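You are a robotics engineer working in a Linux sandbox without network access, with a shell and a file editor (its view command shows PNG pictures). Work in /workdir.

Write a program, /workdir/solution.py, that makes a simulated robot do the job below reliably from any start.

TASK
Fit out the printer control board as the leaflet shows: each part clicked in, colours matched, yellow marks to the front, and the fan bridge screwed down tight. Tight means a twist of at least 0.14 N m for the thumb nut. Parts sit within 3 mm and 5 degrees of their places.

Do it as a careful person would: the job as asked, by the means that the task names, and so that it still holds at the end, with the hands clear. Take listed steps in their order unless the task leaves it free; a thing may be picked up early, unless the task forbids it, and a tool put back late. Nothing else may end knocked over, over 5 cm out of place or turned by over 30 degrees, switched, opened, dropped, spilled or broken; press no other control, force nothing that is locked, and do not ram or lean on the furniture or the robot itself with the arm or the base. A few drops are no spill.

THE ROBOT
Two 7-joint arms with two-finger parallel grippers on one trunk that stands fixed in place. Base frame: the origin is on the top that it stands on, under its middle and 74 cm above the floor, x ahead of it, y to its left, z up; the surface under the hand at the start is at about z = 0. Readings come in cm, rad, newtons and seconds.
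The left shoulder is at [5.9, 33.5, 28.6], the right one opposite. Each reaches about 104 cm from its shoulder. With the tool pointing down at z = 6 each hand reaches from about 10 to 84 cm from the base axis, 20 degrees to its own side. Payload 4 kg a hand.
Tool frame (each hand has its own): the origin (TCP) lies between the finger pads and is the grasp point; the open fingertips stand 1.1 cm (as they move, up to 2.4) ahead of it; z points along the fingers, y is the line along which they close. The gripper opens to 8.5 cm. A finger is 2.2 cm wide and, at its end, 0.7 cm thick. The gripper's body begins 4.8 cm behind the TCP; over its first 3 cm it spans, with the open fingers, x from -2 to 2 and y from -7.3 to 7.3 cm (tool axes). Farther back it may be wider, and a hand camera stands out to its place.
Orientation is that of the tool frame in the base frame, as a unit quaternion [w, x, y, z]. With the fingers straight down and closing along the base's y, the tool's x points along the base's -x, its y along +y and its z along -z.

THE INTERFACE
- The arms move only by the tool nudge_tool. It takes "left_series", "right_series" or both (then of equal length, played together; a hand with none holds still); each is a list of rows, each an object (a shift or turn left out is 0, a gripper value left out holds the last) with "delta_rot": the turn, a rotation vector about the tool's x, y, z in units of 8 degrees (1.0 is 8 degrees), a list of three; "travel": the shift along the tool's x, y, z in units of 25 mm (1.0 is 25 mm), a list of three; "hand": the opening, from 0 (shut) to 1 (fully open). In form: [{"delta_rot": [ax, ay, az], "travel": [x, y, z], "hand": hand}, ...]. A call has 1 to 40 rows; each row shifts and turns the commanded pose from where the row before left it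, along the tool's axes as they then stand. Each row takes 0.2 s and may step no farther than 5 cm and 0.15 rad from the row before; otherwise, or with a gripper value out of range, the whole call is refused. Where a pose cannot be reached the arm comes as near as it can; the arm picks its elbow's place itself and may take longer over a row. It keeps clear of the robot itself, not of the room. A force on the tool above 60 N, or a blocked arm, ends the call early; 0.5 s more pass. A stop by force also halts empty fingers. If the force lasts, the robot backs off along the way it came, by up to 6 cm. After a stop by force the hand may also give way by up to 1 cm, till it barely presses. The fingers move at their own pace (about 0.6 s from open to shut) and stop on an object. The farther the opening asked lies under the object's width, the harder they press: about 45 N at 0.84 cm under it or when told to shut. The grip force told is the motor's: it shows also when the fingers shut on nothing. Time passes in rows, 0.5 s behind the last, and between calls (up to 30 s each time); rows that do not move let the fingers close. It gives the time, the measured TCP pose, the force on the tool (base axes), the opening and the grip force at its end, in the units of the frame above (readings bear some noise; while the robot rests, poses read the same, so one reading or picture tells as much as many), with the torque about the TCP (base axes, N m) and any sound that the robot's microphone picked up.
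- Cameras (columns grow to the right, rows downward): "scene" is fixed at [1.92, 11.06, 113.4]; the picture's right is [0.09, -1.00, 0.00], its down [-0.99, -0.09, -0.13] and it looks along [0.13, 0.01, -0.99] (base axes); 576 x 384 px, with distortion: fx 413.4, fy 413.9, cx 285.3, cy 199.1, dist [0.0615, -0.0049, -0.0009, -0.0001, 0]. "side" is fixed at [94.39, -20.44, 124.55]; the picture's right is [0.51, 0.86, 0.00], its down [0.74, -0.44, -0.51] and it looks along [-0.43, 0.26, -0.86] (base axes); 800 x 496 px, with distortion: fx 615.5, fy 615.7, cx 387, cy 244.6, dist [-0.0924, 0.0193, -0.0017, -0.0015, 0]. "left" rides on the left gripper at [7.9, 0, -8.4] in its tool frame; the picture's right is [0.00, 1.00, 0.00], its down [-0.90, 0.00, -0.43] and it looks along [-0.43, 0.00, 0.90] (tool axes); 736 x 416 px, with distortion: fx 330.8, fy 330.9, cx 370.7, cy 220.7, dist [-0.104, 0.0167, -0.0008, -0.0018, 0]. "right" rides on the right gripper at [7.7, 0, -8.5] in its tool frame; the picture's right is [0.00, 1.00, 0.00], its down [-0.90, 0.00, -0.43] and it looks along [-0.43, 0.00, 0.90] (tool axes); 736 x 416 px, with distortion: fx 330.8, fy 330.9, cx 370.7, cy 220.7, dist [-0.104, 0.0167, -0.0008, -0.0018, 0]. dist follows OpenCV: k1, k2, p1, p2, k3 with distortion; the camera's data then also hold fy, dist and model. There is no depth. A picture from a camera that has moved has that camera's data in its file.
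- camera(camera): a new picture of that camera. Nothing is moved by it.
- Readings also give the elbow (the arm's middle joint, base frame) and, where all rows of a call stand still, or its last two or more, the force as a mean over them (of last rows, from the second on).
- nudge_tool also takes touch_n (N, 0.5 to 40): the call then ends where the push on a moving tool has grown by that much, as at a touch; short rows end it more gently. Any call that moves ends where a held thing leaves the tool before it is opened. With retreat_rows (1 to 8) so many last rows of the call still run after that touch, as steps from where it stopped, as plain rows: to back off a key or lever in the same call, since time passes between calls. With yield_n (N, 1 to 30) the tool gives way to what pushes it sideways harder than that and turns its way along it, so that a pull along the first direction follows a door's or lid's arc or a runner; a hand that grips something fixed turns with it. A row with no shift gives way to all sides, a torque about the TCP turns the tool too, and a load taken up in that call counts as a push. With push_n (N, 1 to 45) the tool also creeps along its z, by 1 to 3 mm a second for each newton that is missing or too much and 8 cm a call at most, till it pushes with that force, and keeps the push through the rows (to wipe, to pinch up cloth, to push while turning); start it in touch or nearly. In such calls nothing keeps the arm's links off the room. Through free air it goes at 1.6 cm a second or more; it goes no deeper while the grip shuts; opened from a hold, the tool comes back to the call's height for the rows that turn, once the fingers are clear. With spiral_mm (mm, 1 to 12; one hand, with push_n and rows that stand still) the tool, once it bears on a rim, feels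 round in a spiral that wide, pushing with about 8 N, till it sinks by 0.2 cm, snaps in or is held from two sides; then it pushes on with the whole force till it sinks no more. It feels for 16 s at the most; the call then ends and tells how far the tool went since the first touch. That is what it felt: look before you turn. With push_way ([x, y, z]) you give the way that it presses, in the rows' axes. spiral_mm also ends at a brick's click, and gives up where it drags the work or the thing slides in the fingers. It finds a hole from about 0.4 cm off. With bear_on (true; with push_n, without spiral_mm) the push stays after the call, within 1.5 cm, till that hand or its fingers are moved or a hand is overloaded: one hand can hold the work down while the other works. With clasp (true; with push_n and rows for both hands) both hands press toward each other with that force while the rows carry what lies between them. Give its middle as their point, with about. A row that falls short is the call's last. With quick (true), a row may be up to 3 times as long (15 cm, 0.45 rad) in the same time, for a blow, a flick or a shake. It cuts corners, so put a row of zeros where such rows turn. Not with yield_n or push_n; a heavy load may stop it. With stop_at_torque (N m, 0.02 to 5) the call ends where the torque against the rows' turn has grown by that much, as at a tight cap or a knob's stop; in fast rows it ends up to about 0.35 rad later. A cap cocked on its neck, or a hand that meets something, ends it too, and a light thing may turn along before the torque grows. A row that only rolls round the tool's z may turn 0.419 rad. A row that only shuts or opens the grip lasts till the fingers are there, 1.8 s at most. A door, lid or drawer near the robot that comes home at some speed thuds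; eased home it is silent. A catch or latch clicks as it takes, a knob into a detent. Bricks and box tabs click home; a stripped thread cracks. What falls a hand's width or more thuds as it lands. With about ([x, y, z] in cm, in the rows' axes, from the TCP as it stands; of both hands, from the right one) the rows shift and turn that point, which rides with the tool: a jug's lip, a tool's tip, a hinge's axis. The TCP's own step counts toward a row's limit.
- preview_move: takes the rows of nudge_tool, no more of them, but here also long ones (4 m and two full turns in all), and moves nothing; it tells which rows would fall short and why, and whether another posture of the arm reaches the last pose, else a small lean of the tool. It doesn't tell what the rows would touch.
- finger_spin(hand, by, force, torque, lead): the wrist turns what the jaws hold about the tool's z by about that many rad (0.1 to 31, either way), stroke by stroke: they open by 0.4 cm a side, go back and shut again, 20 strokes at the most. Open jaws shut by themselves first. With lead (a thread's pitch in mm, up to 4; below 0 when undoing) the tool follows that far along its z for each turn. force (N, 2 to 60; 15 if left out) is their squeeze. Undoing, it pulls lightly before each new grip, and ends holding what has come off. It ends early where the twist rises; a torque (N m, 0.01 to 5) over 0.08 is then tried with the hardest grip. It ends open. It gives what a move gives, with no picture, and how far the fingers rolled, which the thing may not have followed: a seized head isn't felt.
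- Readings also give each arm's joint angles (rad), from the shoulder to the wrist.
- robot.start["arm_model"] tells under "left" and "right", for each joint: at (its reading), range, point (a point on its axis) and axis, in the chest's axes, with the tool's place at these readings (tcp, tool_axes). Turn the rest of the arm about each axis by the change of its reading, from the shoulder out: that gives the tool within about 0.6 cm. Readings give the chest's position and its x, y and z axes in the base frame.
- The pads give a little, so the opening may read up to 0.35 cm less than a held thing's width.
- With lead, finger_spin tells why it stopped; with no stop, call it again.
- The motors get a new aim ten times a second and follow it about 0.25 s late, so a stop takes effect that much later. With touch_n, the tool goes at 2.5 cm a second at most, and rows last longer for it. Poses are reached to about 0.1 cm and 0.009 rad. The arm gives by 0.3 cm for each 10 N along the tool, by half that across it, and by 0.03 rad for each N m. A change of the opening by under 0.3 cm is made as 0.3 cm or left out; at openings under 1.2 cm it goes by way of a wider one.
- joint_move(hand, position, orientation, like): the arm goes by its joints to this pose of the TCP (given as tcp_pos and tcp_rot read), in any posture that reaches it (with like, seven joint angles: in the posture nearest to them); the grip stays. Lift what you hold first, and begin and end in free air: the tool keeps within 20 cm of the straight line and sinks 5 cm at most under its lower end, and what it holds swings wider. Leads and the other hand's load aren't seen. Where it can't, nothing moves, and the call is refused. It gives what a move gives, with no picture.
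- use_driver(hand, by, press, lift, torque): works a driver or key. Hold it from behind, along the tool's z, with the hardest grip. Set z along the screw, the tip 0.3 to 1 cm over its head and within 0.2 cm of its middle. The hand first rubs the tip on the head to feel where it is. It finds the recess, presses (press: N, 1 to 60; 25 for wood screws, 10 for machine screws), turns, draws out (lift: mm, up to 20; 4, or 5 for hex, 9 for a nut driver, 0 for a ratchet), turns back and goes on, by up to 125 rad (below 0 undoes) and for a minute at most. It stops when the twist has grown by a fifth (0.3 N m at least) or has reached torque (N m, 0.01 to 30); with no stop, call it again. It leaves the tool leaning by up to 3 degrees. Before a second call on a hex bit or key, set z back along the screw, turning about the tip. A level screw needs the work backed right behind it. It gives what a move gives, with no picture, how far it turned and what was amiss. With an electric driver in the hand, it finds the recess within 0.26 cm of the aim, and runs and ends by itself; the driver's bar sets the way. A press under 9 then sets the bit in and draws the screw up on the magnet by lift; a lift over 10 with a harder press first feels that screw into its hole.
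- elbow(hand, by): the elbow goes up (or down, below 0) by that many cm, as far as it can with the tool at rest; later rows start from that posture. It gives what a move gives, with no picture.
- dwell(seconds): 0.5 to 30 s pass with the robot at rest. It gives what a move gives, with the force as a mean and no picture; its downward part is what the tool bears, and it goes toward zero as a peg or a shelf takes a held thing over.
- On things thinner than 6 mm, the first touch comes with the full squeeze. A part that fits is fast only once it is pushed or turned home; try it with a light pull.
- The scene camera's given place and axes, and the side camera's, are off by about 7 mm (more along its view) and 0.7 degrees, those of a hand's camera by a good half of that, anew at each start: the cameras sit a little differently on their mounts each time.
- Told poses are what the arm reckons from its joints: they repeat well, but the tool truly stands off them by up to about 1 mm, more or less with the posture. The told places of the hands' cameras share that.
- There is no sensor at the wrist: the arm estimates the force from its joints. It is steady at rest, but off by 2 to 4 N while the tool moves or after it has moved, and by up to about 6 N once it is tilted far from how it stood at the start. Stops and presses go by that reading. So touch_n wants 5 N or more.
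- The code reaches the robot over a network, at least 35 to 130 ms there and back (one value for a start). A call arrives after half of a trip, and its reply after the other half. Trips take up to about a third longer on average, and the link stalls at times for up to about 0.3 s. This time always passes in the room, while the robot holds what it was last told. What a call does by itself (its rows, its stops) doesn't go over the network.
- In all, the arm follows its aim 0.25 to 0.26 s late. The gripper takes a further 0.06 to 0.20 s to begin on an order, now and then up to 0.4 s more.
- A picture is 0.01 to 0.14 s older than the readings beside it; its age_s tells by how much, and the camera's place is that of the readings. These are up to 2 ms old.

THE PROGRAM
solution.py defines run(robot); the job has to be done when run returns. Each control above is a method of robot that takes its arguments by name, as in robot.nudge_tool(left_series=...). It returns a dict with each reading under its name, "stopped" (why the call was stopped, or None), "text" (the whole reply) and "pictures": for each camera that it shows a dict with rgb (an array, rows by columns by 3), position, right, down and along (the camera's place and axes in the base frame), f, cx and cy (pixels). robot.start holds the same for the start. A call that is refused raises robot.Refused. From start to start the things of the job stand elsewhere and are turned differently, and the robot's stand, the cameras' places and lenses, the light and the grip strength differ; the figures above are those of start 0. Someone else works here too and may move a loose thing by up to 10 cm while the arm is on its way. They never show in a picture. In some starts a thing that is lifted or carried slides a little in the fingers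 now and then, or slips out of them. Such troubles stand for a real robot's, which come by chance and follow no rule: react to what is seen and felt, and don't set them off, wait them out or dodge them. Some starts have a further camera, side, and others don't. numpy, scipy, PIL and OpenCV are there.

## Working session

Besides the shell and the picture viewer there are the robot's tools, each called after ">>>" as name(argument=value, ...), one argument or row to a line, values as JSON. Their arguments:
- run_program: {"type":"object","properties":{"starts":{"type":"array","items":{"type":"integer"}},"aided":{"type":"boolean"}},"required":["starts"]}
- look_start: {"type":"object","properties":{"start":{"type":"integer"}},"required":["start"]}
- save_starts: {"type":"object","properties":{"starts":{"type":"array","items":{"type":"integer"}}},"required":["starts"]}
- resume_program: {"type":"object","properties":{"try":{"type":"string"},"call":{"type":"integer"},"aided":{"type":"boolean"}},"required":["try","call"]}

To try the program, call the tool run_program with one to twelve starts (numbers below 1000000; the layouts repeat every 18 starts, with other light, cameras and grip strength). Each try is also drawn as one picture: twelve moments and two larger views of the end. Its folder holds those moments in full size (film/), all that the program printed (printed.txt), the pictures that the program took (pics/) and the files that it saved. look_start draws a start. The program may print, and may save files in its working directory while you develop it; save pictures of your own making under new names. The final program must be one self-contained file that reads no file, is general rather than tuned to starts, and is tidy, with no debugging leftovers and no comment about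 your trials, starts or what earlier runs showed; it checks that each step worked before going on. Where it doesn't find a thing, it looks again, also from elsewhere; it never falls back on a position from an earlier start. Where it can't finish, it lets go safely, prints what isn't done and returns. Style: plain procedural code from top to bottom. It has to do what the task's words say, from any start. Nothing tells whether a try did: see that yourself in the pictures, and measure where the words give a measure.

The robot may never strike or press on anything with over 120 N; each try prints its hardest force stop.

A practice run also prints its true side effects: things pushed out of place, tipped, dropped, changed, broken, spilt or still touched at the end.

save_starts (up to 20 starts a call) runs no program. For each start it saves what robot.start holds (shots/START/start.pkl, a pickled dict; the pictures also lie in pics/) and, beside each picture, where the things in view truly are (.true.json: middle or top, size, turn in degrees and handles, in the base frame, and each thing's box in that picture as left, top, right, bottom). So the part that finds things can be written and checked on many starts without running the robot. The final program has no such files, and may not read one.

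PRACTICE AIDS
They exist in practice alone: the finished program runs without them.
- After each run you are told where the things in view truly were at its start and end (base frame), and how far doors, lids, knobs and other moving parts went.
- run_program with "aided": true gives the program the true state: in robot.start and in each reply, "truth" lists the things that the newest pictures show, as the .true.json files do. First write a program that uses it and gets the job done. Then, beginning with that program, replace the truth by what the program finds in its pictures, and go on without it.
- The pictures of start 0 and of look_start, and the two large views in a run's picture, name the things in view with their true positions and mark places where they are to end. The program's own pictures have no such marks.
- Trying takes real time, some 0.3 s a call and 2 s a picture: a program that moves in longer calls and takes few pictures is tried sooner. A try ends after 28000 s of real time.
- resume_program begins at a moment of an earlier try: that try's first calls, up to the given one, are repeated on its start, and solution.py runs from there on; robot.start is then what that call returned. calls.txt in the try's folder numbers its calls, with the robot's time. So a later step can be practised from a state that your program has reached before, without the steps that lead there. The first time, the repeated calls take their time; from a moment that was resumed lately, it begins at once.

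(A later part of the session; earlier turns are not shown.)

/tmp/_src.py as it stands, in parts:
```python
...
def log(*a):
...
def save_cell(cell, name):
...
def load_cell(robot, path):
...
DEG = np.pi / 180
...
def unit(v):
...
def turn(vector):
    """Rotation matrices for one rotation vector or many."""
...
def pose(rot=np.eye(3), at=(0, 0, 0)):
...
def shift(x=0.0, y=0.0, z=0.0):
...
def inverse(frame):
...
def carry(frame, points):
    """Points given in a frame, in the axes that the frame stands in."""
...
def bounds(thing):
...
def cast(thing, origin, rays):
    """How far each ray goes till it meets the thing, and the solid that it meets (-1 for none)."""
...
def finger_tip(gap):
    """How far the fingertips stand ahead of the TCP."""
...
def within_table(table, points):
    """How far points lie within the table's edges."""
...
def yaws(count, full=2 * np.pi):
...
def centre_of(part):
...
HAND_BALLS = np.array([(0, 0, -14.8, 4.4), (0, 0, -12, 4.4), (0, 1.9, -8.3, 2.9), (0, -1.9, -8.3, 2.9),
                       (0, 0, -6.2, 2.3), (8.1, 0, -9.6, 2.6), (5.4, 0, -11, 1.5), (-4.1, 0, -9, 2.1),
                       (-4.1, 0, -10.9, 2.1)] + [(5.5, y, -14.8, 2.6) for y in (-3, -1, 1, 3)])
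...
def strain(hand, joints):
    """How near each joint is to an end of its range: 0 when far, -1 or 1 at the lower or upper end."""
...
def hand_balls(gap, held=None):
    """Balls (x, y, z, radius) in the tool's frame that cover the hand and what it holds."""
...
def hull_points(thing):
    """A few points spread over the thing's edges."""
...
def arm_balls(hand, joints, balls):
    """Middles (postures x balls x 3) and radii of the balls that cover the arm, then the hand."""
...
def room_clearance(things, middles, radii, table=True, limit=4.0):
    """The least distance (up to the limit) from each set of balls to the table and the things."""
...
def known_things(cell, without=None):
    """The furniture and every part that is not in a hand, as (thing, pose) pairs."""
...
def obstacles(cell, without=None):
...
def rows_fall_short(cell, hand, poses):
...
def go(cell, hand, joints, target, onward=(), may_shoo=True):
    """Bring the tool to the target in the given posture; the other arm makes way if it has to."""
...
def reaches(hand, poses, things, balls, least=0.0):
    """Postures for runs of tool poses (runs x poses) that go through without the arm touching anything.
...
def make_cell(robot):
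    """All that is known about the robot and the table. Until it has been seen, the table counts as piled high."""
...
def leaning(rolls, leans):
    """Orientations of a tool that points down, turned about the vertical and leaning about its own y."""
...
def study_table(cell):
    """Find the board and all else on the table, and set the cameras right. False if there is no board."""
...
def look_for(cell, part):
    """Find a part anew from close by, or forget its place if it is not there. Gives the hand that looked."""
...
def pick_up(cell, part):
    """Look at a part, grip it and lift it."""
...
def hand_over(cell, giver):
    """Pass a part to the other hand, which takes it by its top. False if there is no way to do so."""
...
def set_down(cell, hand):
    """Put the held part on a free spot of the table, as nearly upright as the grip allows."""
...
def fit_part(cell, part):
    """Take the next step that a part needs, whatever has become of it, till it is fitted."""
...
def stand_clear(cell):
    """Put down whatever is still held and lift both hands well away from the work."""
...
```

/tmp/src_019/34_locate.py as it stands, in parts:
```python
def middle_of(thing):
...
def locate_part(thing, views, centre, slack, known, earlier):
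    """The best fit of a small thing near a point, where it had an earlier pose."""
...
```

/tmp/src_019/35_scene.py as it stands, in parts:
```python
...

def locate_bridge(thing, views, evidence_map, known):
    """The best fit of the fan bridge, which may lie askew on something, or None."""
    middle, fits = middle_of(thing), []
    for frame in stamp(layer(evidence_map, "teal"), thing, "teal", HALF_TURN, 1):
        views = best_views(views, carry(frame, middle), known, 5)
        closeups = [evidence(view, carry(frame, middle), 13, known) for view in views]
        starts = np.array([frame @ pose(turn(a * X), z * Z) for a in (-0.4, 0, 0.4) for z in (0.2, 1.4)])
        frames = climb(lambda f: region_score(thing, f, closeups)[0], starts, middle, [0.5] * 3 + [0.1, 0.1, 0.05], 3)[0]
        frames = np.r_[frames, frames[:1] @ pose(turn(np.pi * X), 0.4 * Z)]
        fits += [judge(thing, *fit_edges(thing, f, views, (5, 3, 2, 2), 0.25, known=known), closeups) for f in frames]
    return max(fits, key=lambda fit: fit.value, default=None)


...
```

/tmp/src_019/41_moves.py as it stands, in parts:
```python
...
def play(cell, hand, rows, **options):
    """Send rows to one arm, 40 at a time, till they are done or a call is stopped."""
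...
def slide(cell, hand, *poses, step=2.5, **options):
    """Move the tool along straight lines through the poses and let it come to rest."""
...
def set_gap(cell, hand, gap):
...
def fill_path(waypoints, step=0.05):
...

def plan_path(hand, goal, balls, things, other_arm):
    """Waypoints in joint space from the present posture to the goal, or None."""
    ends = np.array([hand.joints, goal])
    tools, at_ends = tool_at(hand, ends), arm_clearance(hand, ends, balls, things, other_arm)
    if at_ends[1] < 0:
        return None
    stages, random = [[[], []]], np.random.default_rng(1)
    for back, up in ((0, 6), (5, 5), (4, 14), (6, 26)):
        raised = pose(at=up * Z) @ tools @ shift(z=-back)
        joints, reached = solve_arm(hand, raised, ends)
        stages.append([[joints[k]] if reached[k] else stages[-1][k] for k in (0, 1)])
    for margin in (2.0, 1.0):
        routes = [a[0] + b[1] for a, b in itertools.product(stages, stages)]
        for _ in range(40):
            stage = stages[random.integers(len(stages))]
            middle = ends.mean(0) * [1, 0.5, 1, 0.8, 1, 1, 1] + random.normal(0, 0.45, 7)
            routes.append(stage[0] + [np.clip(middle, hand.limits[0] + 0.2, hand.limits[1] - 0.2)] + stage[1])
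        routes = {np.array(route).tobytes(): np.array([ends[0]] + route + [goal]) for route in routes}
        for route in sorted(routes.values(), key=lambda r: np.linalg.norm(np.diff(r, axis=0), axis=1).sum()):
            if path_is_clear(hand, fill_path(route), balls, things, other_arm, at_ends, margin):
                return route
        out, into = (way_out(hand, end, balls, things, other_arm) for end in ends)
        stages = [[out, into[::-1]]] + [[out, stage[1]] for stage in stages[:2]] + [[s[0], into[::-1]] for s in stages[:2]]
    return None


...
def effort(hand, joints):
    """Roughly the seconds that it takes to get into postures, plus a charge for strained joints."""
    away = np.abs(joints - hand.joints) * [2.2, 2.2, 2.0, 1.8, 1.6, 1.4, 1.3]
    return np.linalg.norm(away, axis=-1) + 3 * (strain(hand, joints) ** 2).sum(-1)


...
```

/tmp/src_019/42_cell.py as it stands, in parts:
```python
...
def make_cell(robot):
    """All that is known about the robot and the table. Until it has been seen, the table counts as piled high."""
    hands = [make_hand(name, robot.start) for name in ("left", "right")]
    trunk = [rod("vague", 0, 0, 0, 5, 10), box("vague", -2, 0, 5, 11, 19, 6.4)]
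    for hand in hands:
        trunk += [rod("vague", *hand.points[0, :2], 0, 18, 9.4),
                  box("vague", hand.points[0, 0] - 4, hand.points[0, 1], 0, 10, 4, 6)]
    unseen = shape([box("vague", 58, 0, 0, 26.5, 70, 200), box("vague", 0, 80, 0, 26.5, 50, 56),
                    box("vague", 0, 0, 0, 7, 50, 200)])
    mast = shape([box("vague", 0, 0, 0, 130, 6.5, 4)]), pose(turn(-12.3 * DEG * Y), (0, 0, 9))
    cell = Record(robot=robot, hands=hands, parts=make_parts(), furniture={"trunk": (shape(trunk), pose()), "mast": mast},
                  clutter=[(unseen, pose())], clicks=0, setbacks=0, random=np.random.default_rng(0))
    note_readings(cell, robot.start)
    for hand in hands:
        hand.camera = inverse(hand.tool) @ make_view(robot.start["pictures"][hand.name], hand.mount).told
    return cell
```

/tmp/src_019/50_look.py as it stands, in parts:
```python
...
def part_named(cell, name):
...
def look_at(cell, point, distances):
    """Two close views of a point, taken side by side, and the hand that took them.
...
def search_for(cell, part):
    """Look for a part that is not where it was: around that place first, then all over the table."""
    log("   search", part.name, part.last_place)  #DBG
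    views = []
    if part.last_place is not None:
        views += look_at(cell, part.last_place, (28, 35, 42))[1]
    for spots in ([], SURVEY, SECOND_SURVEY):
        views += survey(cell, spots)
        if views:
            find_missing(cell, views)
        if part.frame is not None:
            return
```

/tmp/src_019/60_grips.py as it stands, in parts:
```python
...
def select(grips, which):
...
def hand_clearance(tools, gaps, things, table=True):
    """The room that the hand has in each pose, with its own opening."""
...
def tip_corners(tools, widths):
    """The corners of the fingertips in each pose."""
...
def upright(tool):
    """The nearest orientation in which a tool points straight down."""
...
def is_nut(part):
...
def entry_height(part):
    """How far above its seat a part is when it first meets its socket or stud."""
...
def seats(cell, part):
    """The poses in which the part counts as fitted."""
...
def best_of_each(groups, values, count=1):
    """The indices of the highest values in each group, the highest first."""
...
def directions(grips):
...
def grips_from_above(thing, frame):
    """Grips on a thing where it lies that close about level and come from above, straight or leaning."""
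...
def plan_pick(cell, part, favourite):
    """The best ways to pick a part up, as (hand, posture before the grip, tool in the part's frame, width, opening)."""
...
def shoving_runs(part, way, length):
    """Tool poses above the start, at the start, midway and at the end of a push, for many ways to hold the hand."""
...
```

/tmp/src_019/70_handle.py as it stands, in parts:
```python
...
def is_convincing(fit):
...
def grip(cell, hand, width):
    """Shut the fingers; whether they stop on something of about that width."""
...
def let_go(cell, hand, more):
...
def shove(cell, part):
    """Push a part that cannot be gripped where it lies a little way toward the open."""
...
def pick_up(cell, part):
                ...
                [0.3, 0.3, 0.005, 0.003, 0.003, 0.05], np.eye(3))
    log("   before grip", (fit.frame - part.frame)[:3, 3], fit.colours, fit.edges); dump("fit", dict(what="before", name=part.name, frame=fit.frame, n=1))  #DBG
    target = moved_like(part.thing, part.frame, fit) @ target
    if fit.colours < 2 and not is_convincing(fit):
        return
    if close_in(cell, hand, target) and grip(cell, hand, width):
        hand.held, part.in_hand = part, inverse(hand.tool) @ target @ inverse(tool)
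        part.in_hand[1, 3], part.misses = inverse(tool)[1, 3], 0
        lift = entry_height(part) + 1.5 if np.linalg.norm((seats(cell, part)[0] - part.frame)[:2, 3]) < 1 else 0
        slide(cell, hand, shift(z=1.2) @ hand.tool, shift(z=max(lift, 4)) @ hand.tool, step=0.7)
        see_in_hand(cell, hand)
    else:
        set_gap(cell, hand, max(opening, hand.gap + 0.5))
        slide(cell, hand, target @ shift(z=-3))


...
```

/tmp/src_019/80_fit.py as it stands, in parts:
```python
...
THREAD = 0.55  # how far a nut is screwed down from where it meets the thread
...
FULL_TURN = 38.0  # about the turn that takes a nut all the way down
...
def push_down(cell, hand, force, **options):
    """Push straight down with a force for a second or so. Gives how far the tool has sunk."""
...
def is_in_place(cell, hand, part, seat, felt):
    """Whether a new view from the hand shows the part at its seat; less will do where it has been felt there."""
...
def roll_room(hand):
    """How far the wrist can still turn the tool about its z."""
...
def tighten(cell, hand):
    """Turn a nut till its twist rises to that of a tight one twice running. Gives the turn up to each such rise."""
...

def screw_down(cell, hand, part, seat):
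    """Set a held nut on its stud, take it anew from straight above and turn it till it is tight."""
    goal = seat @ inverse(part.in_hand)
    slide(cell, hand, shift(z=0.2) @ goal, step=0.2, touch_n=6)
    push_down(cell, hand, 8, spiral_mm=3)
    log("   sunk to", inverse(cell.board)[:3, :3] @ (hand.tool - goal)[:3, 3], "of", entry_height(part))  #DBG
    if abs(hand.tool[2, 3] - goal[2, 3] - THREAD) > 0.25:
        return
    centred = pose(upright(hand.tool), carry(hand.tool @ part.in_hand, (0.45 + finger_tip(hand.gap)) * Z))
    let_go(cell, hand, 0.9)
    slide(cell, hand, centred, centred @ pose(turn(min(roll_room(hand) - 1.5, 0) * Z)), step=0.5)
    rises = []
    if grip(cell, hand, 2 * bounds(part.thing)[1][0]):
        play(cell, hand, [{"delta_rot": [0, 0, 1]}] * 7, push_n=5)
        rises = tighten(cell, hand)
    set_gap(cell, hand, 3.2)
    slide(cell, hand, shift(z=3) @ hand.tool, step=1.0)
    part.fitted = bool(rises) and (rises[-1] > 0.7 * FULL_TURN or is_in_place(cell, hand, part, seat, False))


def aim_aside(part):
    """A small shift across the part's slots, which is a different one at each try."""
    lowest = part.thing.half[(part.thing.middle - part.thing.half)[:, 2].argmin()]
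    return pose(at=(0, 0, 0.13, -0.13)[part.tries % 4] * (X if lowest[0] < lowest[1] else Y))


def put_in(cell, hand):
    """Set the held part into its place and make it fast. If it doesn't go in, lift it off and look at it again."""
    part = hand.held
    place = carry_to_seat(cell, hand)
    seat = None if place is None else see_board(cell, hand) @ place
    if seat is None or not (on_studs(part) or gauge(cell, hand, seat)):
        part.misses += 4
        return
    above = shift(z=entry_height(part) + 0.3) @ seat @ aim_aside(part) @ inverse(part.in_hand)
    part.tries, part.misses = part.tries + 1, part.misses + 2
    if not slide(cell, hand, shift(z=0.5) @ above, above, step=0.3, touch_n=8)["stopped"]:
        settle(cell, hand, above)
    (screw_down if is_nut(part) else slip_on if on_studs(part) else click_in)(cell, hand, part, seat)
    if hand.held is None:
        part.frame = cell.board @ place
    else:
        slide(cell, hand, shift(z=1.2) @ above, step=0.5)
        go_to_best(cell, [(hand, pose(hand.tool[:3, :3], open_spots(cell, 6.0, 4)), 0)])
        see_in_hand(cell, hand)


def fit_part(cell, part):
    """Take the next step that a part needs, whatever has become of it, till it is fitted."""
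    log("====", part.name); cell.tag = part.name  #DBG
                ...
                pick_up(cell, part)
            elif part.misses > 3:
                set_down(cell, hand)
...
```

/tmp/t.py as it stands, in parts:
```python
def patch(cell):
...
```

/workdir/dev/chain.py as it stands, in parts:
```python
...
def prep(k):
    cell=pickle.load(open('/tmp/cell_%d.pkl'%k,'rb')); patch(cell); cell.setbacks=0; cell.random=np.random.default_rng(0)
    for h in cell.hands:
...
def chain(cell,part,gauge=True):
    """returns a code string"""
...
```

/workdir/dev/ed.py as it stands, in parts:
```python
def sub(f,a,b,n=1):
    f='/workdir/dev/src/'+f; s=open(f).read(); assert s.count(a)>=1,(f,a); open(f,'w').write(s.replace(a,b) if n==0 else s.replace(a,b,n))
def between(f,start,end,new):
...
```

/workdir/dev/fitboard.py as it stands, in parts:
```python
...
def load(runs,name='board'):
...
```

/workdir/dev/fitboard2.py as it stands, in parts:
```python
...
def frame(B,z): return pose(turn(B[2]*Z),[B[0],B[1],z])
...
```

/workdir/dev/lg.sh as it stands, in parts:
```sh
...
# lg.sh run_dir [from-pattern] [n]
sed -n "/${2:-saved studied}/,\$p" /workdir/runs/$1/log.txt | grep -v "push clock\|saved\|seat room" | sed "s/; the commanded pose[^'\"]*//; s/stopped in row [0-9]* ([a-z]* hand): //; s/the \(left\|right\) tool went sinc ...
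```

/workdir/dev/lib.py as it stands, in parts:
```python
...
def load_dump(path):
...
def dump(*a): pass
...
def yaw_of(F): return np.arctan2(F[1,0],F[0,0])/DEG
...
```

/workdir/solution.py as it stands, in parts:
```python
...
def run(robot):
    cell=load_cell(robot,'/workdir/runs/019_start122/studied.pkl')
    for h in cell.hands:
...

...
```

```bash
cd /workdir/dev; export OMP_NUM_THREADS=1; grep -n "effort(\|plan_path(" src/*.py | cut -c1-170; cat > /tmp/e.py <<'E'
from ed import *
import re,glob
for f in ('41_moves.py','50_look.py','60_grips.py','70_handle.py','80_fit.py'):
    p='/workdir/dev/src/'+f; s=open(p).read()
    s=re.sub(r'effort\((hand|giver|taker),',r'effort(cell, \1,',s)
    s=s.replace('plan_path(hand,','plan_path(cell, hand,')
    open(p,'w').write(s)
sub('41_moves.py','''def plan_path(cell,''','''def overhang(cell, hand, joints):
    """A charge for postures that reach out past the table's edges, where the room is not known."""
    middles, radii = arm_balls(hand, joints, np.array([(0, 0, -3, 7.0)]))
    return (np.maximum(radii - within_table(cell.table, middles) - 8, 0).max(1) / 5) ** 2


def route_cost(cell, hand, route):
    return np.linalg.norm(np.diff(route, axis=0), axis=1).sum() + 0.3 * overhang(cell, hand, fill_path(route, 0.3)).max()


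def plan_path(cell,''')
sub('41_moves.py','key=lambda r: np.linalg.norm(np.diff(r, axis=0), axis=1).sum()):','key=lambda r: route_cost(cell, hand, r)):')
sub('41_moves.py','''plus a charge for strained joints."""''','''plus charges for strained joints and for overhang."""''')
sub('41_moves.py','3 * (strain(hand, joints) ** 2).sum(-1)','3 * (strain(hand, joints) ** 2).sum(-1) + overhang(cell, hand, joints)')
sub('42_cell.py','clutter=[(unseen, pose())], clicks=0,','clutter=[(unseen, pose())], table=(np.full(2, 100.0), pose()), clicks=0,')
sub('42_cell.py',' setbacks=0, random',' setbacks=0,\n                  random')
sub('60_grips.py','''3 * np.minimum(grips.bite - 0.35, 0) - \\
        0.2 * np''','''3 * np.minimum(grips.bite - 0.35, 0) + \\
        0.5 * np.minimum(grips.bite, 0.85) - 0.2 * np''')
between('80_fit.py','def screw_down(','def aim_aside','''def is_on_stud(cell, part, frame):
    """Whether a nut with this pose sits on its stud, from where it cannot simply be lifted."""
    offset = (frame - seats(cell, part)[0])[:3, 3]
    return is_nut(part) and frame[2, 2] > 0.95 and np.linalg.norm(offset[:2]) < 0.55 and offset[2] < THREAD + 0.25


def screw_down(cell, hand, part, seat):
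    """Take a held nut that sits on its stud anew from straight above, and turn it till it is tight."""
    centred = pose(upright(hand.tool), carry(hand.tool @ part.in_hand, (0.45 + finger_tip(hand.gap)) * Z))
    let_go(cell, hand, 0.9)
    slide(cell, hand, centred, centred @ pose(turn(min(roll_room(hand) - 1.5, 0) * Z)), step=0.5)
    rises = []
    if grip(cell, hand, 2 * bounds(part.thing)[1][0]):
        play(cell, hand, [{"delta_rot": [0, 0, 1]}] * 7, push_n=5)
        rises = tighten(cell, hand)
    set_gap(cell, hand, 3.2)
    slide(cell, hand, shift(z=3) @ hand.tool, step=1.0)
    part.fitted = bool(rises) and (rises[-1] > 0.7 * FULL_TURN or is_in_place(cell, hand, part, seat, False))
    part.frame, part.failed_grips = seat, []


def screw_on(cell, hand, part, seat):
    """Set a held nut on its stud, feeling round for the stud if it bears on its top, and screw it down."""
    goal = seat @ inverse(part.in_hand)
    slide(cell, hand, shift(z=0.2) @ goal, step=0.2, touch_n=6)
    push_down(cell, hand, 7)
    if hand.tool[2, 3] - goal[2, 3] > THREAD + 0.15:
        push_down(cell, hand, 8, spiral_mm=3)
    log("   sunk to", inverse(cell.board)[:3, :3] @ (hand.tool - goal)[:3, 3], "of", entry_height(part))  #DBG
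    if is_on_stud(cell, part, hand.tool @ part.in_hand):
        screw_down(cell, hand, part, seat)


''')
sub('80_fit.py','(screw_down if is_nut','(screw_on if is_nut')
sub('80_fit.py','''            elif part.misses > 3:''','''            elif is_on_stud(cell, part, hand.tool @ part.in_hand):
                screw_down(cell, hand, part, seats(cell, part)[0])
            elif part.misses > 3:''')
sub('70_handle.py','''        lift = entry_height''','''        if is_on_stud(cell, part, part.frame):
            return
        lift = entry_height''')
sub('50_look.py','''    """Look for a part that is not where it was: around that place first, then all over the table."""
    log("   search", part.name, part.last_place)  #DBG
    views = []
''','''    """Look for a part that is not where it was: around that place first, then all over the table."""
    log("   search", part.name, part.last_place)  #DBG
    views = []
''')
E
PYTHONPATH=.:$PYTHONPATH python3 /tmp/e.py; grep -n "last_place\|forget(" src/*.py | cut -c1-170
```

```text
src/41_moves.py:115:def plan_path(hand, goal, balls, things, other_arm):
src/41_moves.py:193:def effort(hand, joints):
src/41_moves.py:211:    costs = effort(hand, joints) + 5 * np.maximum(6 - apart, 0)
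src/41_moves.py:214:        route = plan_path(hand, joints[k], balls, things, arm_now(other_of(cell, hand)))
src/41_moves.py:230:    route = plan_path(hand, joints, balls, things, None if may_shoo else arm_now(other))
src/41_moves.py:241:            route = plan_path(hand, joints, balls, things, arm_now(other))
src/41_moves.py:275:            totals = np.broadcast_to(costs, len(targets))[index] + effort(hand, joints)
src/60_grips.py:249:        values = values[index] - 0.06 * effort(hand, joints) - 0.3 * (hand is not favourite)
src/60_grips.py:293:        worths = values[index] - 0.06 * effort(hand, joints) + cell.random.uniform(0, 0.2 * cell.setbacks, len(index))
src/60_grips.py:332:        costs = effort(giver, giving)[pairs[:, 0]] + effort(taker, taking)[pairs[:, 1]]
src/80_fit.py:18:    for k in np.argsort(effort(hand, ways.joints) - 4 * ways.room)[:5]:
src/41_moves.py:21:            forget(hand.held, hand.tool[:3, 3] * [1, 1, 0])
src/41_moves.py:27:def forget(part, last_place):
src/41_moves.py:28:    part.frame, part.last_place, part.failed_grips = None, last_place, []
src/42_cell.py:21:                   last_place=None, ruled_out=[], failed_grips=[], misses=0, tries=0)
src/50_look.py:152:    log("   search", part.name, part.last_place)  #DBG
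src/50_look.py:154:    if part.last_place is not None:
src/50_look.py:155:        views += look_at(cell, part.last_place, (28, 35, 42))[1]
src/70_handle.py:33:        forget(part, centre)
```

```bash
cd /workdir/dev; export OMP_NUM_THREADS=1; cat > /tmp/e.py <<'E'
from ed import *
between('80_fit.py','def is_on_stud(','def screw_down','''def is_on_stud(part, frame, seat):
    """Whether a part is a nut that sits on its stud in this pose; from there it cannot simply be lifted."""
    offset = (frame - seat)[:3, 3]
    return is_nut(part) and frame[2, 2] > 0.95 and np.linalg.norm(offset[:2]) < 0.6 and offset[2] < THREAD + 0.55


''')
sub('80_fit.py','    if is_on_stud(cell, part, hand.tool @ part.in_hand):\n        screw','    if hand.tool[2, 3] - goal[2, 3] < THREAD + 0.25 and is_on_stud(part, hand.tool @ part.in_hand, seat):\n        screw')
sub('80_fit.py','elif is_on_stud(cell, part, hand.tool @ part.in_hand):','elif is_on_stud(part, hand.tool @ part.in_hand, seats(cell, part)[0]):')
sub('70_handle.py','is_on_stud(cell, part, part.frame)','is_on_stud(part, part.frame, seats(cell, part)[0])')
sub('50_look.py','''        views += look_at(cell, part.last_place, (28, 35, 42))[1]
''','''        views += look_at(cell, part.last_place, (28, 35, 42))[1]
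    if views and is_nut(part):
        loose = shift(z=THREAD) @ seats(cell, part)[0]
        fit = locate_part(part.thing, views, carry(loose, middle_of(part.thing)), 0.5, known_things(cell), loose)
        log("   on stud?", fit.colours, fit.edges, (fit.frame - loose)[:3, 3])  #DBG
        if is_convincing(fit):
            part.frame = fit.frame
            return
''')
sub('34_locate.py' if 'def locate_bridge' in open('src/34_locate.py').read() else '35_scene.py','for z in (0.2, 1.4)])','for z in (0.2, 1.4, 4)])')
E
PYTHONPATH=.:$PYTHONPATH python3 /tmp/e.py; cat > /tmp/m.py <<'E'
from chain import *
import lib
d='/workdir/runs/019_start122'
cell=load_cell(None,d+'/after_11.pkl'); patch(cell)
F=[x for nm,c,x in load_dump(d) if nm=='fit' and x['name']=='fan bridge' and x['what']=='looked']
b=part_named(cell,'fan bridge'); b.frame=F[3]['frame']
print(inverse(cell.board)@b.frame)
print('foot',inverse(cell.board)@cell.furniture['foot'][1]); print('rest',inverse(cell.board)@cell.furniture['rest'][1])
h=carry(b.frame,hull_points(b.thing))
for n,tf in cell.furniture.items(): print(n,room_clearance([tf],h[None],np.zeros(len(h)),False))
pickle.dump(cell,open('/tmp/cell_b122.pkl','wb'))
for k in range(18):
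    try: c=pickle.load(open('/tmp/cell_%d.pkl'%k,'rb'))
    except Exception: continue
    f=inverse(c.board)@c.furniture['foot'][1]; print(k,f[:2,3].round(1),round(yaw_of(f)),end='; ')
E
PYTHONPATH=.:$PYTHONPATH python3 /tmp/m.py
```

```text
[[-0.998  0.064 -0.003  9.114]
 [ 0.064  0.998  0.023 11.11 ]
 [ 0.005  0.022 -1.    -0.277]
 [ 0.     0.     0.     1.   ]]
foot [[ 0.993  0.122 -0.    -2.291]
 [-0.122  0.993  0.    15.083]
 [ 0.    -0.     1.    -1.601]
 [ 0.     0.     0.     1.   ]]
rest [[-1.    -0.001  0.    28.043]
 [ 0.001 -1.     0.     8.029]
 [ 0.     0.     1.    -1.601]
 [ 0.     0.     0.     1.   ]]
trunk [4.]
mast [4.]
board [1.584]
leaflet [0.163]
foot [0.36]
edge [4.]
holder [4.]
rest [1.177]
0 [-0.6 13.6] 1; 1 [-4.3 17. ] 2; 2 [ 2.2 17.4] 0; 3 [-1.5 16.5] -4; 4 [ 8.9 16.4] 2; 5 [ 1.7 15.2] 1; 6 [ 1.3 14.2] -1; 7 [-8.9 13.2] -2; 8 [-1.4 18.9] 1; 9 [-2.9 18.5] 2; 10 [ 2.5 16.2] 3; 11 [-0.4 15.8] 3; 12 [-3.7 17.1] -1; 13 [-10.3  15.7] -2; 14 [-2.3 15. ] -7; 15 [-7.4 14.4] -2; 16 [-8.7 16.1] -2; 17 [ 2.7 17.1] 1; 
```

```bash
cd /workdir/dev; export OMP_NUM_THREADS=1; cat > /tmp/e.py <<'E'
from ed import *
between('60_grips.py','def shoving_runs(','def taking_grips','''def shoving_runs(part, way, length, on_top):
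    """Tool poses above the start, at the start, midway and at the end of a shove, for many ways to hold the hand.

    The shut fingertips either push the part from behind or bear on its top and drag it."""
    hull = carry(part.frame, hull_points(part.thing))
    rots = leaning(np.arange(12) * np.pi / 6, np.array([0, 25, -25, 45, -45]) * DEG)
    tips = tip_corners(pose(rots), np.zeros(len(rots)))
    if on_top:
        lowest = tips[..., 2] < tips[..., 2].min(1, keepdims=True) + 0.01
        above = centre_of(part) + 9 * Z
        top = above - cast(part.thing, carry(inverse(part.frame), above), -part.frame[2:3, :3])[0].clip(0, 9) * Z
        starts = top + 0.2 * Z - (tips * lowest[..., None]).sum(1) / lowest.sum(1, keepdims=True)
    else:
        behind = ((hull - centre_of(part)) @ way).min() - np.ptp(tips @ way, axis=1) / 2 - 0.5
        starts = centre_of(part) - tips.mean(1) + np.outer(behind, way)
        starts[:, 2] = hull[:, 2].min() + 0.18 - tips[..., 2].min(1)
    return pose(rots[:, None], starts[:, None] + [3 * Z, 0 * Z, length / 2 * way, length * way])


def shoving_goals(cell, part):
    """The best few shifts over the table for which a part's way is free, as (value, way, length)."""
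    things, hull = obstacles(cell, part), carry(part.frame, hull_points(part.thing)) + 0.2 * Z
    grips = grips_from_above(part.thing, part.frame)
    tips = tip_corners(part.frame @ grips.tools, grips.width)[..., 2].min(1)
    grips = select(grips, (tips > 0.05) & ((part.frame @ grips.tools)[:, 2, 2] < -0.85))
    grips = select(grips, best_of_each(directions(grips), np.minimum(grips.hold, 0.6) - 0.1 * grips.bite - 0.1 * grips.off))
    level = unit(part.frame[:3, np.abs(part.frame[2, :2]).argmin()] * [1, 1, 0])
    needed, goals = min(room_clearance(things, hull[None], np.zeros(len(hull)))[0] - 0.1, 0.1), []
    for way, length in itertools.product(yaws(16) @ level, (1.2, 3, 6, 10, 20)):
        goal, steps = centre_of(part) + length * way, pose(at=np.outer(np.linspace(0, length, 11)[1:], way))
        if room_clearance(things, carry(steps, hull), np.zeros(len(hull))).min() > needed and \\
                within_table(cell.table, goal) > min(6, within_table(cell.table, centre_of(part))):
            low, high = room_clearance(things, goal + np.array([[0.5 * Z], [10 * Z]]), np.zeros(1), False, 12.0)
            free = hand_clearance(steps[-1] @ part.frame @ grips.tools, grips.width + 0.5, things, False) > 0.1
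            goals.append((min(low, 4) + 0.6 * high - 0.15 * length + min(free.sum(), 3), way, length))
    return sorted(goals, key=lambda goal: -goal[0])[:30]


def plan_shove(cell, part):
    """The best ways to move a part toward the open, as (hand, posture, tool poses, whether on its top)."""
    things, balls = obstacles(cell, part), hand_balls(0.0)
    tips, options, choices = balls[balls[:, 2] > 0], [], []
    for (value, way, length), on_top in itertools.product(shoving_goals(cell, part), (False, True)):
        runs, steps = shoving_runs(part, way, length, on_top), pose(at=np.outer(np.arange(1, length), way))
        room = np.min([room_clearance(things + [(part.thing, part.frame)] * (k < 2), carry(runs[:, k], balls[:, :3]),
                                      balls[:, 3], False, 0.2 if on_top else 1.0) for k in range(4)] +
                      [room_clearance(things, carry(step @ runs[:, 1], tips[:, :3]), tips[:, 3], False, 1.0)
                       for step in steps], 0)
        options += [(value + 2 * room[k] - 1.5 * runs[k, 0, 2, 2], runs[k], on_top) for k in np.flatnonzero(room > 0.1)]
    if not options:
        return []
    values, runs, on_top = map(np.array, zip(*sorted(options, key=lambda option: -option[0])[:150]))
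    for hand in cell.hands:
        index, joints = reaches(hand, runs, things, HAND_BALLS, 0.5)
        worths = values[index] - 0.06 * effort(cell, hand, joints) + cell.random.uniform(0, 0.2 * cell.setbacks, len(index))
        choices += [(worths[k], hand, joints[k], runs[index[k]], on_top[index[k]]) for k in best_of_each(index, worths)[:4]]
    log("   shove plan", len(runs), [(round(float(c[0]), 1), c[1].name, (c[3][3] - c[3][1])[:2, 3].round(1).tolist(), bool(c[4])) for c in choices[::4]])  #DBG
    return [choice[1:] for choice in sorted(choices, key=lambda choice: -choice[0])]


''')
between('70_handle.py','def shove(','def pick_up','''def shove(cell, part):
    """Push or drag a part that cannot be gripped where it lies a little way toward the open."""
    for hand, posture, (above, start, _, end), on_top in plan_shove(cell, part):
        set_gap(cell, hand, 0)
        if go(cell, hand, posture, above, onward=[start, end]) and not rows_fall_short(cell, hand, [start, end]):
            way, met = (end - start)[:3, 3], slide(cell, hand, start, step=0.4, touch_n=9)["stopped"]
            if on_top:
                push_down(cell, hand, 6)
                slide(cell, hand, pose(at=way) @ hand.tool, step=0.5, push_n=6, push_way=(-hand.tool[2, :3]).tolist())
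            elif not met:
                slide(cell, hand, end, step=0.5, touch_n=10)
            moved = max((hand.tool - start)[:3, 3] @ unit(way) - (0 if on_top else 0.5), 0)
            part.frame, part.failed_grips = pose(at=moved * unit(way)) @ part.frame, []
            log("   shoved to", centre_of(part), on_top)  #DBG
            slide(cell, hand, shift(z=3) @ hand.tool @ shift(z=-0.5), step=1.0)
            return


''')
E
PYTHONPATH=.:$PYTHONPATH python3 /tmp/e.py; cat > /tmp/m.py <<'E'
from chain import *
import lib
lib.log=lambda *a: print(*a)
cell=pickle.load(open('/tmp/cell_b122.pkl','rb')); cell.setbacks=0
b=part_named(cell,'fan bridge')
for k in range(4):
    t0=time.time(); ch=plan_pick(cell,b,None)
    if ch: break
    ch=plan_shove(cell,b); print(time.time()-t0)
    run=ch[0][2]; b.frame=pose(at=(run[3]-run[1])[:3,3])@b.frame; print((inverse(cell.board)@b.frame)[:3,3], run[1][:3,2])
print(chain(cell,b))
E
PYTHONPATH=.:$PYTHONPATH python3 /tmp/m.py 2>&1 | cut -c1-250
```

```text
   shove plan 150 [(11.9, 'left', [1.3, 2.7], True), (12.0, 'right', [1.3, 2.7], True)]
6.323190927505493
[ 6.275 10.142 -0.277] [ 0.  0. -1.]
   pick plan right value 5.245475461542239 hold 0.6296342449198364 bite 0.3753317665038815 direct -0.0 pass 2.4240777862194696 w 4.4000015 4.900001525878906 lean 13.06148130326222 jaw [0. 1. 0.] way [0.22  0.    0.975] 8
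   pick plan right value 5.245475461542239 hold 0.6296342449198364 bite 0.3753317665038815 direct -0.0 pass 2.4240777862194696 w 4.4000015 4.900001525878906 lean 13.06148130326222 jaw [0. 1. 0.] way [0.22  0.    0.975] 8
   hand-over plan bite [0.85 0.85] w [4. 4.] [5.649 5.649] 6 [32.891 32.544 13.804] tip z [-2.884  0.     0.502] jaw [ 0. -1.  0.]
rh0.9^
```

```bash
cd /workdir/dev; cat > /tmp/tx.py <<'E'
def tr(cell,word):
    return [(t['centre'],t['yaw'],t.get('tilt')) for t in cell.truth if word in t['name']]
def drag_test(cell,part,word):
    global plan_shove
    orig=plan_shove; ogoals=shoving_goals
    def only_top(cell,part):
        global shoving_runs, shoving_goals
        o=shoving_runs
        shoving_runs=lambda part,way,length,on_top: o(part,way,length,True)
        shoving_goals=lambda c,p: [g for g in ogoals(c,p) if g[2]>=3][:6]
        try: return [c[:3]+(True,) for c in orig(cell,part)]
        finally: shoving_runs=o; shoving_goals=ogoals
    plan_shove=only_top
    look_for(cell,part); log('DRAG',part.name,tr(cell,word)); shove(cell,part); look_for(cell,part); log('DRAGGED',tr(cell,word))
    plan_shove=orig
def run(robot):
    global screw_down
    cell=make_cell(robot); study_table(cell); save_cell(cell,'studied')
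    for n,w in (('relay','relay'),('blue stepper driver','blue step'),('red fuse','red fuse')): drag_test(cell,part_named(cell,n),w)
    b=part_named(cell,'fan bridge'); look_for(cell,b); real=b.thing
    b.thing=Record(paint=real.paint,middle=real.middle*[1,-1,-1]+[0,0,1.41],half=real.half,round=real.round,cache={})
    F=pose(turn(np.pi*X),1.41*Z); b.frame=b.frame@F
    ol=look_for
    globals()['look_for']=lambda c,p: c.hands[0]
    pick_up(cell,b); globals()['look_for']=ol
    h=next(h for h in cell.hands if h.held is b); log('flip',hand_over(cell,h))
    h=next(h for h in cell.hands if h.held is b); set_down(cell,h)
    b.thing=real; b.frame=b.frame@F
    drag_test(cell,b,'fan'); save_cell(cell,'flipped')
    for p in cell.parts[10:14]: fit_part(cell,p)
    save_cell(cell,'one')
    o=screw_down
    def skip(*a): globals()['screw_down']=o; log('SKIPPED')
    screw_down=skip
    fit_part(cell,cell.parts[14])
    stand_clear(cell); log('END',[p.name for p in cell.parts if p.fitted])
E
python3 build.py /tmp/tx.py
```

```text
2625 lines
```

>>> run_program(
  starts=[36],
  aided=true,
)

```text
start 36: the program ran to its end; ended at 1041 s after 425 calls; force stops 0; side effects: none; picture: runs/024_start36/film.png
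truly, at the start (base frame, cm): orange spacer middle [9.9, -9.0, 1.7], turned -46.0 degrees; orange spacer middle [35.5, -29.7, 1.7], turned -54.0 degrees; fan bridge middle [51.7, -19.7, 1.0], turned -174.0 degrees; purple stepper driver middle [28.7, 39.9, 0.7], turned -85.0 degrees; red stepper driver middle [22.5, 31.4, 0.7], turned 31.0 degrees; blue stepper driver middle [23.6, 53.4, 0.7], turned 174.0 degrees; white stepper driver middle [42.2, 58.7, 0.7], turned 171.0 degrees; processor module middle [43.0, 34.4, 0.7], turned 71.0 degrees; black relay middle [19.3, 37.4, 0.8], turned 89.0 degrees; red fuse middle [41.2, -5.7, 0.2], turned -112.0 degrees; blue fuse middle [24.1, 10.4, 0.2], turned -107.0 degrees; green terminal block middle [20.1, -7.3, 0.7], turned -75.0 degrees; orange terminal block middle [21.4, 4.9, 0.7], turned 142.0 degrees; thumb nut middle [28.1, -19.1, 1.3], turned -165.0 degrees; thumb nut middle [12.1, -16.1, 0.7], turned 65.0 degrees; leaflet middle [58.5, 14.9, 13.3], turned -89.0 degrees
truly, at the end (base frame, cm): orange spacer middle [39.1, 4.8, 3.3], turned -90.0 degrees; orange spacer middle [39.1, 23.2, 3.3], turned -9.0 degrees; fan bridge middle [39.2, 14.0, 5.7], turned -90.0 degrees; purple stepper driver middle [28.7, 39.9, 0.7], turned -85.0 degrees; red stepper driver middle [22.5, 31.4, 0.7], turned 31.0 degrees; blue stepper driver middle [23.6, 53.4, 0.7], turned 174.0 degrees; white stepper driver middle [42.2, 58.7, 0.7], turned 171.0 degrees; processor module middle [43.0, 34.4, 0.7], turned 71.0 degrees; black relay middle [19.7, 38.3, 0.8], turned 89.0 degrees; red fuse middle [51.4, -25.1, 1.0], turned -125.0 degrees; blue fuse middle [24.1, 10.4, 0.2], turned -107.0 degrees; green terminal block middle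 [20.1, -7.3, 0.7], turned -75.0 degrees; orange terminal block middle [21.4, 4.9, 0.7], turned 142.0 degrees; thumb nut middle [39.1, 4.8, 6.0], turned 134.0 degrees; thumb nut middle [39.1, 23.2, 6.0], turned 130.0 degrees; leaflet middle [58.5, 14.9, 13.3], turned -89.0 degrees
```

```bash
cd /workdir/runs; d=$(ls -d 0*_start36 | tail -1); awk '/DRAG/{f=1} f' $d/log.txt | grep -v "saved" | sed "s/; the commanded pose[^'\"]*//" | cut -c1-200
```

```text
[ 128| 168] DRAG relay [([19.3, 37.4, 0.8], 89.0, 90)]
[ 128| 170]    shove plan 150 [(15.0, 'left', [1.2, 2.8], True), (15.1, 'right', [1.2, 2.8], False)]
[ 144| 179]       push 6 {} sank 0.15 [-1.8 -2.7  5.7]
[ 146| 181]    shoved to [20.47 40.32  0.79] True
[ 157| 196]    looked left 2 [19.72 38.39  0.79] tilt 90.00 colours 2.85 edges 0.74
[ 157| 196] DRAGGED [([19.7, 38.3, 0.8], 89.0, 90)]
[ 164| 207]    looked left 2 [23.61 53.56  0.71] tilt 103.09 colours 1.68 edges 0.97
[ 164| 207] DRAG blue stepper driver [([23.6, 53.4, 0.7], 174.0, 103)]
[ 164| 209]    shove plan 150 [(15.4, 'left', [-0.9, 2.9], False)]
[ 177| 218]       push 6 {} sank 0.20 [-1.2 -0.5  7.1]
[ 179| 220]    shoved to [22.76 56.38  0.71] True
[ 185| 230]    looked left 2 [23.59 53.58  0.71] tilt 103.09 colours 2.12 edges 0.95
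[ 185| 230] DRAGGED [([23.6, 53.4, 0.7], 174.0, 103)]
[ 192| 242]    looked right 2 [41.31 -5.7   0.21] tilt 86.68 colours 4.30 edges 0.92
[ 192| 242] DRAG red fuse [([41.2, -5.7, 0.2], -112.0, 87)]
[ 192| 245]    shove plan 150 [(14.0, 'left', [2.1, 2.1], False), (14.2, 'right', [2.1, 2.1], False)]
[ 204| 253]       push 6 {} sank 0.57 [ 0.8 -0.9  3.9]
[ 206| 255]    shoved to [43.29 -3.71  0.21] True
[ 212| 265]    looked right 2 [43.61 -4.56  0.97] tilt 180.00 colours -2.19 edges 0.02
[ 212| 265] DRAGGED [([47.3, -8.8, 0.2], -108.0, 87)]
[ 219| 275]    looked right 2 [ 51.79 -19.74   0.96] tilt 1.74 colours 2.66 edges 0.80
[ 219| 276]    pick plan right value 5.88 hold 0.75 bite 0.43 direct -0.00 pass 2.31 w 4.00 5.10 lean 13.00 jaw [-0. -1. -0.] way [-0.2   0.    0.98] 8
[ 225| 282]    before grip [ 0.02 -0.    0.  ] 3.19 0.95
[ 231| 286]    grip right 4.00 for 4.00
[ 233| 290]    in hand [ 0.07  0.01 -0.01] [0.03 0.3  0.02] colours 3.28 edges 0.89 [5.32 4.57]
[ 233| 291]    hand-over plan bite [0.91 0.91] w [4.4 4.4] [5.7 5.7] 25 [44.03 -3.29 14.4 ] tip z [2.24 0.   0.45] jaw [ 0. -1.  0.]
[ 258| 315]    offered [ 0.11 -0.18 -0.03] [ 0.2  -0.6  -0.02] colours 1.96 edges 0.74 [3.77 2.99]
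[ 267| 321]    grip left 4.40 for 4.40
[ 271| 326]    in hand [-0.05  0.    0.  ] [-0.    0.18 -0.1 ] colours 1.60 edges 0.56 [3.14 2.43]
[ 271| 326] flip True
[ 283| 336]    reply {'stopped': "stopped in row 9 (left hand): the force on the tool changed by as much as was asked's line, as far along as the tool got"}
[ 285| 336]    set down [44.05 -5.02  2.14]
[ 299| 350]    looked right 2 [44.   -5.1   1.53] tilt 172.32 colours 2.87 edges 0.87
[ 299| 350] DRAG fan bridge [([44.0, -5.1, 1.6], 90.0, 171)]
[ 299| 351]    shove plan 150 [(13.5, 'left', [1.1, 2.8], False), (13.5, 'right', [1.1, 2.8], True)]
[ 310| 358]       push 6 {} sank 0.18 [-1.4  1.   5.1]
[ 312| 360]    shoved to [45.15 -2.31  1.53] True
[ 318| 368]    looked right 2 [44.66 -3.15  0.7 ] tilt 174.97 colours 2.33 edges 0.80
[ 318| 368] DRAGGED [([44.7, -3.2, 0.9], 86.0, 178)]
[ 318| 368] ==== left spacer
[ 324| 378]    looked right 2 [ 35.58 -29.65   1.71] tilt 0.53 colours 2.75 edges 0.84
[ 324| 384]    pick plan right value 9.45 hold 1.10 bite 2.11 direct 4.99 pass 2.36 w 1.30 2.40 lean 0.53 jaw [ 0.71 -0.71  0.  ] way [ 0.  0. -1.] 8
[ 333| 390]    before grip [-0.04  0.02 -0.  ] 2.28 0.91
[ 341| 395]    grip right 1.28 for 1.30
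[ 343| 398]    in hand [-0.05  0.01  0.  ] [-0.06 -0.15 -0.  ] colours 1.98 edges 0.47 [3.38 3.04]
[ 347| 404]    board seen [ 0.08  0.05 -0.01] [ 0.   -0.    0.09] 0.53
[ 355| 410]    reply {'stopped': "stopped in row 15 (right hand): the force on the tool changed by as much as was asked's line, as far along as the tool got"}
[ 356| 411]       touch at [-0.01  0.03  0.03]
[ 356| 411]    sunk to [-0.03 -0.01  0.03] of 4.75
[ 360| 416]    in place [-0.06 -0.01 -0.  ] colours 1.66 edges 0.97 True
[ 360| 416] ==== right spacer
[ 366| 423]    looked right 2 [ 9.96 -9.    1.71] tilt 179.47 colours 2.74 edges 0.70
[ 366| 429]    pick plan right value 8.19 hold 1.10 bite 2.03 direct 4.37 pass 2.36 w 1.30 2.40 lean 13.00 jaw [-0. -1.  0.] way [ 0.22 -0.    0.98] 8
[ 375| 436]    before grip [ 0.01  0.04 -0.  ] 2.90 0.69
[ 380| 438]    grip right 1.28 for 1.30
[ 382| 442]    in hand [-0.08  0.02  0.  ] [-0.09 -0.19  0.02] colours 2.54 edges 0.83 [4.48 3.66]
[ 385| 446]    board seen [ 0.04 -0.04 -0.01] [-0.   -0.    0.03] 0.55
[ 390| 449]    reply {'stopped': "stopped in row 3 (right hand): the force on the tool changed by as much as was asked's line, as far along as the tool got"}
[ 391| 450]       touch at [-0.01  0.03  4.75]
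[ 396| 453]    reply {'stopped': 'stopped in row 5 (right hand): it sank and bears again, or is held from two sides', 'the right tool went since the first touch': [0.01, -0.06, -4.72]}
[ 397| 454]       push 10 {'spiral_mm': 4} sank 4.72 [-0.1 -1.   1.5]
[ 397| 454]    sunk to [0.03 0.02 0.03] of 4.75
[ 400| 457]    in place [ 0.05  0.02 -0.  ] colours 1.93 edges 0.44 True
[ 400| 457] ==== fan bridge
[ 404| 465]    looked right 2 [44.59 -3.1   0.54] tilt 170.09 colours 2.47 edges 0.64
[ 404| 466]    pick plan right value 4.98 hold 0.56 bite 0.53 direct -0.00 pass 2.21 w 4.40 5.50 lean 28.53 jaw [0. 1. 0.] way [0.49 0.   0.87] 8
[ 413| 473]    before grip [-0.07 -0.13 -0.  ] 2.99 0.91
[ 424| 479]    grip right 4.67 for 4.40
[ 426| 482]    in hand [ 0.06  0.   -0.  ] [-0.34  0.13  0.62] colours 2.47 edges 0.75 [4.3  3.56]
[ 426| 483]    hand-over plan bite [0.85 0.85] w [4. 4.] [5.65 5.65] 8 [33.56 36.65  7.18] tip z [-2.88  0.    0.5 ] jaw [ 0. -1.  0.]
[ 426| 483]       no route right True [ 2.6  -2.94]
[ 426| 483]       no route right True [ 2.6  -2.94]
[ 426| 483]       no route right True [ 2.6  -2.94]
[ 426| 483]       no route right True [ 2.6  -2.94]
[ 426| 483]       no route right True [ 2.6  -2.94]
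[ 434| 489]    reply {'stopped': "stopped in row 11 (right hand): the force on the tool changed by as much as was asked's line, as far along as the tool got"}
[ 435| 490]    set down [ 53.01 -19.95   1.14]
[ 443| 498]    looked right 2 [ 52.93 -20.01   0.86] tilt 178.38 colours 2.56 edges 0.74
[ 443| 500]    pick plan right value 6.58 hold 0.96 bite 0.39 direct -0.00 pass 2.44 w 4.40 5.50 lean 0.40 jaw [0. 1. 0.] way [0.03 0.   1.  ] 8
[ 449| 505]    before grip [-0.08  0.03 -0.  ] 2.42 0.96
[ 456| 509]    grip right 4.40 for 4.40
[ 458| 512]    in hand [ 0.02  0.03 -0.02] [0.03 0.13 0.4 ] colours 2.26 edges 0.93 [4.35 3.81]
[ 458| 513]    hand-over plan bite [0.85 0.85] w [4. 4.] [5.64 5.64] 25 [43.8  -3.18 13.28] tip z [2.88 0.   0.5 ] jaw [ 0. -1.  0.]
[ 473| 529]    offered [ 0.    0.04 -0.09] [ 0.22 -0.36  0.2 ] colours 1.70 edges 0.67 [3.4  2.64]
[ 482| 535]    grip left 4.00 for 4.00
[ 485| 538]    in hand [-0.02 -0.    0.01] [ 0.07 -0.37 -0.19] colours 2.13 edges 0.61 [3.75 3.01]
[ 494| 547]    board seen [-0.04  0.02  0.  ] [-0. -0.  0.] 0.65
[ 500| 551]    reply {'stopped': "stopped in row 2 (left hand): the force on the tool changed by as much as was asked's line, as far along as the tool got"}
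[ 501| 552]       touch at [0.04 0.01 1.5 ]
[ 518| 565]    reply {'the left tool went since the first touch': [0.01, -0.09, -0.03]}
[ 518| 565]       push 10 {'spiral_mm': 4} sank 0.15 [0.5 0.1 7.1]
[ 518| 565]    sunk to [0.15 0.08 1.35] of 1.35
[ 522| 570]    in hand [-0.7   0.01 -0.01] [-0.09 -0.08 -0.22] colours 3.15 edges 0.94 [3.71 4.44]
[ 525| 575]    board seen [-0.04  0.02  0.  ] [-0.   -0.    0.04] 0.59
[ 532| 579]    reply {'stopped': "stopped in row 7 (left hand): the force on the tool changed by as much as was asked's line, as far along as the tool got"}
[ 533| 580]       touch at [-0.03 -0.05  0.05]
[ 533| 580]    sunk to [ 0.05 -0.03  0.05] of 1.35
[ 536| 584]    in place [ 0.09  0.03 -0.02] colours 2.81 edges 0.76 True
[ 536| 584] ==== left thumb nut
[ 546| 595]    looked left 2 [ 12.25 -15.98   0.66] tilt 0.65 colours 3.09 edges 0.34
[ 546| 598]    pick plan left value 9.07 hold 0.83 bite 0.91 direct 4.99 pass 0.00 w 2.15 3.25 lean 0.65 jaw [-0.71  0.71  0.  ] way [-0. -0. -1.] 8
[ 554| 604]    before grip [-0.05 -0.09  0.  ] 3.33 0.21
[ 561| 610]    grip left 2.04 for 2.15
[ 563| 614]    in hand [-0.01  0.    0.  ] [0.02 0.08 0.  ] colours 2.18 edges 0.25 [3.26 2.56]
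[ 568| 622]    board seen [-0.07 -0.01  0.01] [-0.  -0.  -0.1] 0.58
[ 574| 626]    reply {'stopped': "stopped in row 3 (left hand): the force on the tool changed by as much as was asked's line, as far along as the tool got"}
[ 576| 629]       push 7 {} sank 0.01 [-1.  -1.2  6.5]
[ 592| 644]    reply {'stopped': 'stopped in row 5 (left hand): it sank and bears again, or is held from two sides', 'the left tool went since the first touch': [-0.18, -0.07, -0.44]}
[ 593| 646]       push 8 {'spiral_mm': 3} sank 0.46 [1.5 0.1 1. ]
[ 593| 646]    sunk to [ 0.08 -0.16  0.56] of 0.95
[ 597| 648]    grip left 2.04 for 2.15
[ 656| 689]    reply {'fingers rolled': 12.566, 'strokes': 6}
[ 713| 753]    reply {'fingers rolled': 12.566, 'strokes': 6}
[ 777| 833]    reply {'stopped': 'the twist at the wrist rose to the torque asked for', 'fingers rolled': 11.99, 'strokes': 7}
[ 788| 846]    reply {'stopped': 'the twist at the wrist rose to the torque asked for', 'fingers rolled': 0.017, 'strokes': 2}
[ 790| 848] ==== right thumb nut
[ 795| 858]    looked right 2 [ 28.24 -18.98   1.24] tilt 0.65 colours 2.97 edges 0.55
[ 795| 861]    pick plan right value 8.98 hold 0.80 bite 1.03 direct 4.99 pass 0.00 w 2.15 3.25 lean 0.65 jaw [0. 1. 0.] way [-0. -0. -1.] 8
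[ 803| 866]    before grip [-0.05 -0.04  0.  ] 3.19 0.58
[ 810| 871]    grip right 2.04 for 2.15
[ 813| 875]    in hand [0.2  0.02 0.  ] [ 0.03  0.22 -0.  ] colours 3.11 edges 0.57 [4.66 3.99]
[ 818| 884]    board seen [0.01 0.04 0.01] [-0.    0.    0.09] 0.65
[ 824| 889]    reply {'stopped': "stopped in row 5 (right hand): the force on the tool changed by as much as was asked's line, as far along as the tool got"}
[ 826| 892]       push 7 {} sank 0.40 [-1.4 -2.8  0.3]
[ 826| 892]    sunk to [-0.01 -0.03  0.57] of 0.95
[ 826| 892] SKIPPED
[ 830| 899]    in hand [0.01 0.01 0.  ] [ 0.    0.23 -0.  ] colours 2.91 edges 0.43 [4.26 3.73]
[ 834| 905]    board seen [ 0.02  0.04 -0.01] [0.   0.   0.08] 0.61
[ 838| 910]    reply {'stopped': "stopped in row 4 (right hand): the force on the tool changed by as much as was asked's line, as far along as the tool got"}
[ 841| 914]       push 7 {} sank 0.41 [-1.9 -1.5 -2.1]
[ 841| 914]    sunk to [-0.01 -0.05  0.6 ] of 0.95
[ 845| 917]    grip right 2.04 for 2.15
[ 894| 957]    reply {'fingers rolled': 12.566, 'strokes': 5}
[ 951|1004]    reply {'fingers rolled': 12.566, 'strokes': 5}
[1023|1075]    reply {'stopped': 'the twist at the wrist rose to the torque asked for', 'fingers rolled': 12.113, 'strokes': 7}
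[1034|1085]    reply {'stopped': 'the twist at the wrist rose to the torque asked for', 'fingers rolled': 0.035, 'strokes': 2}
[1040|1090] END ['left spacer', 'right spacer', 'fan bridge', 'left thumb nut', 'right thumb nut']
[1040|1090] cpu 154.52
```

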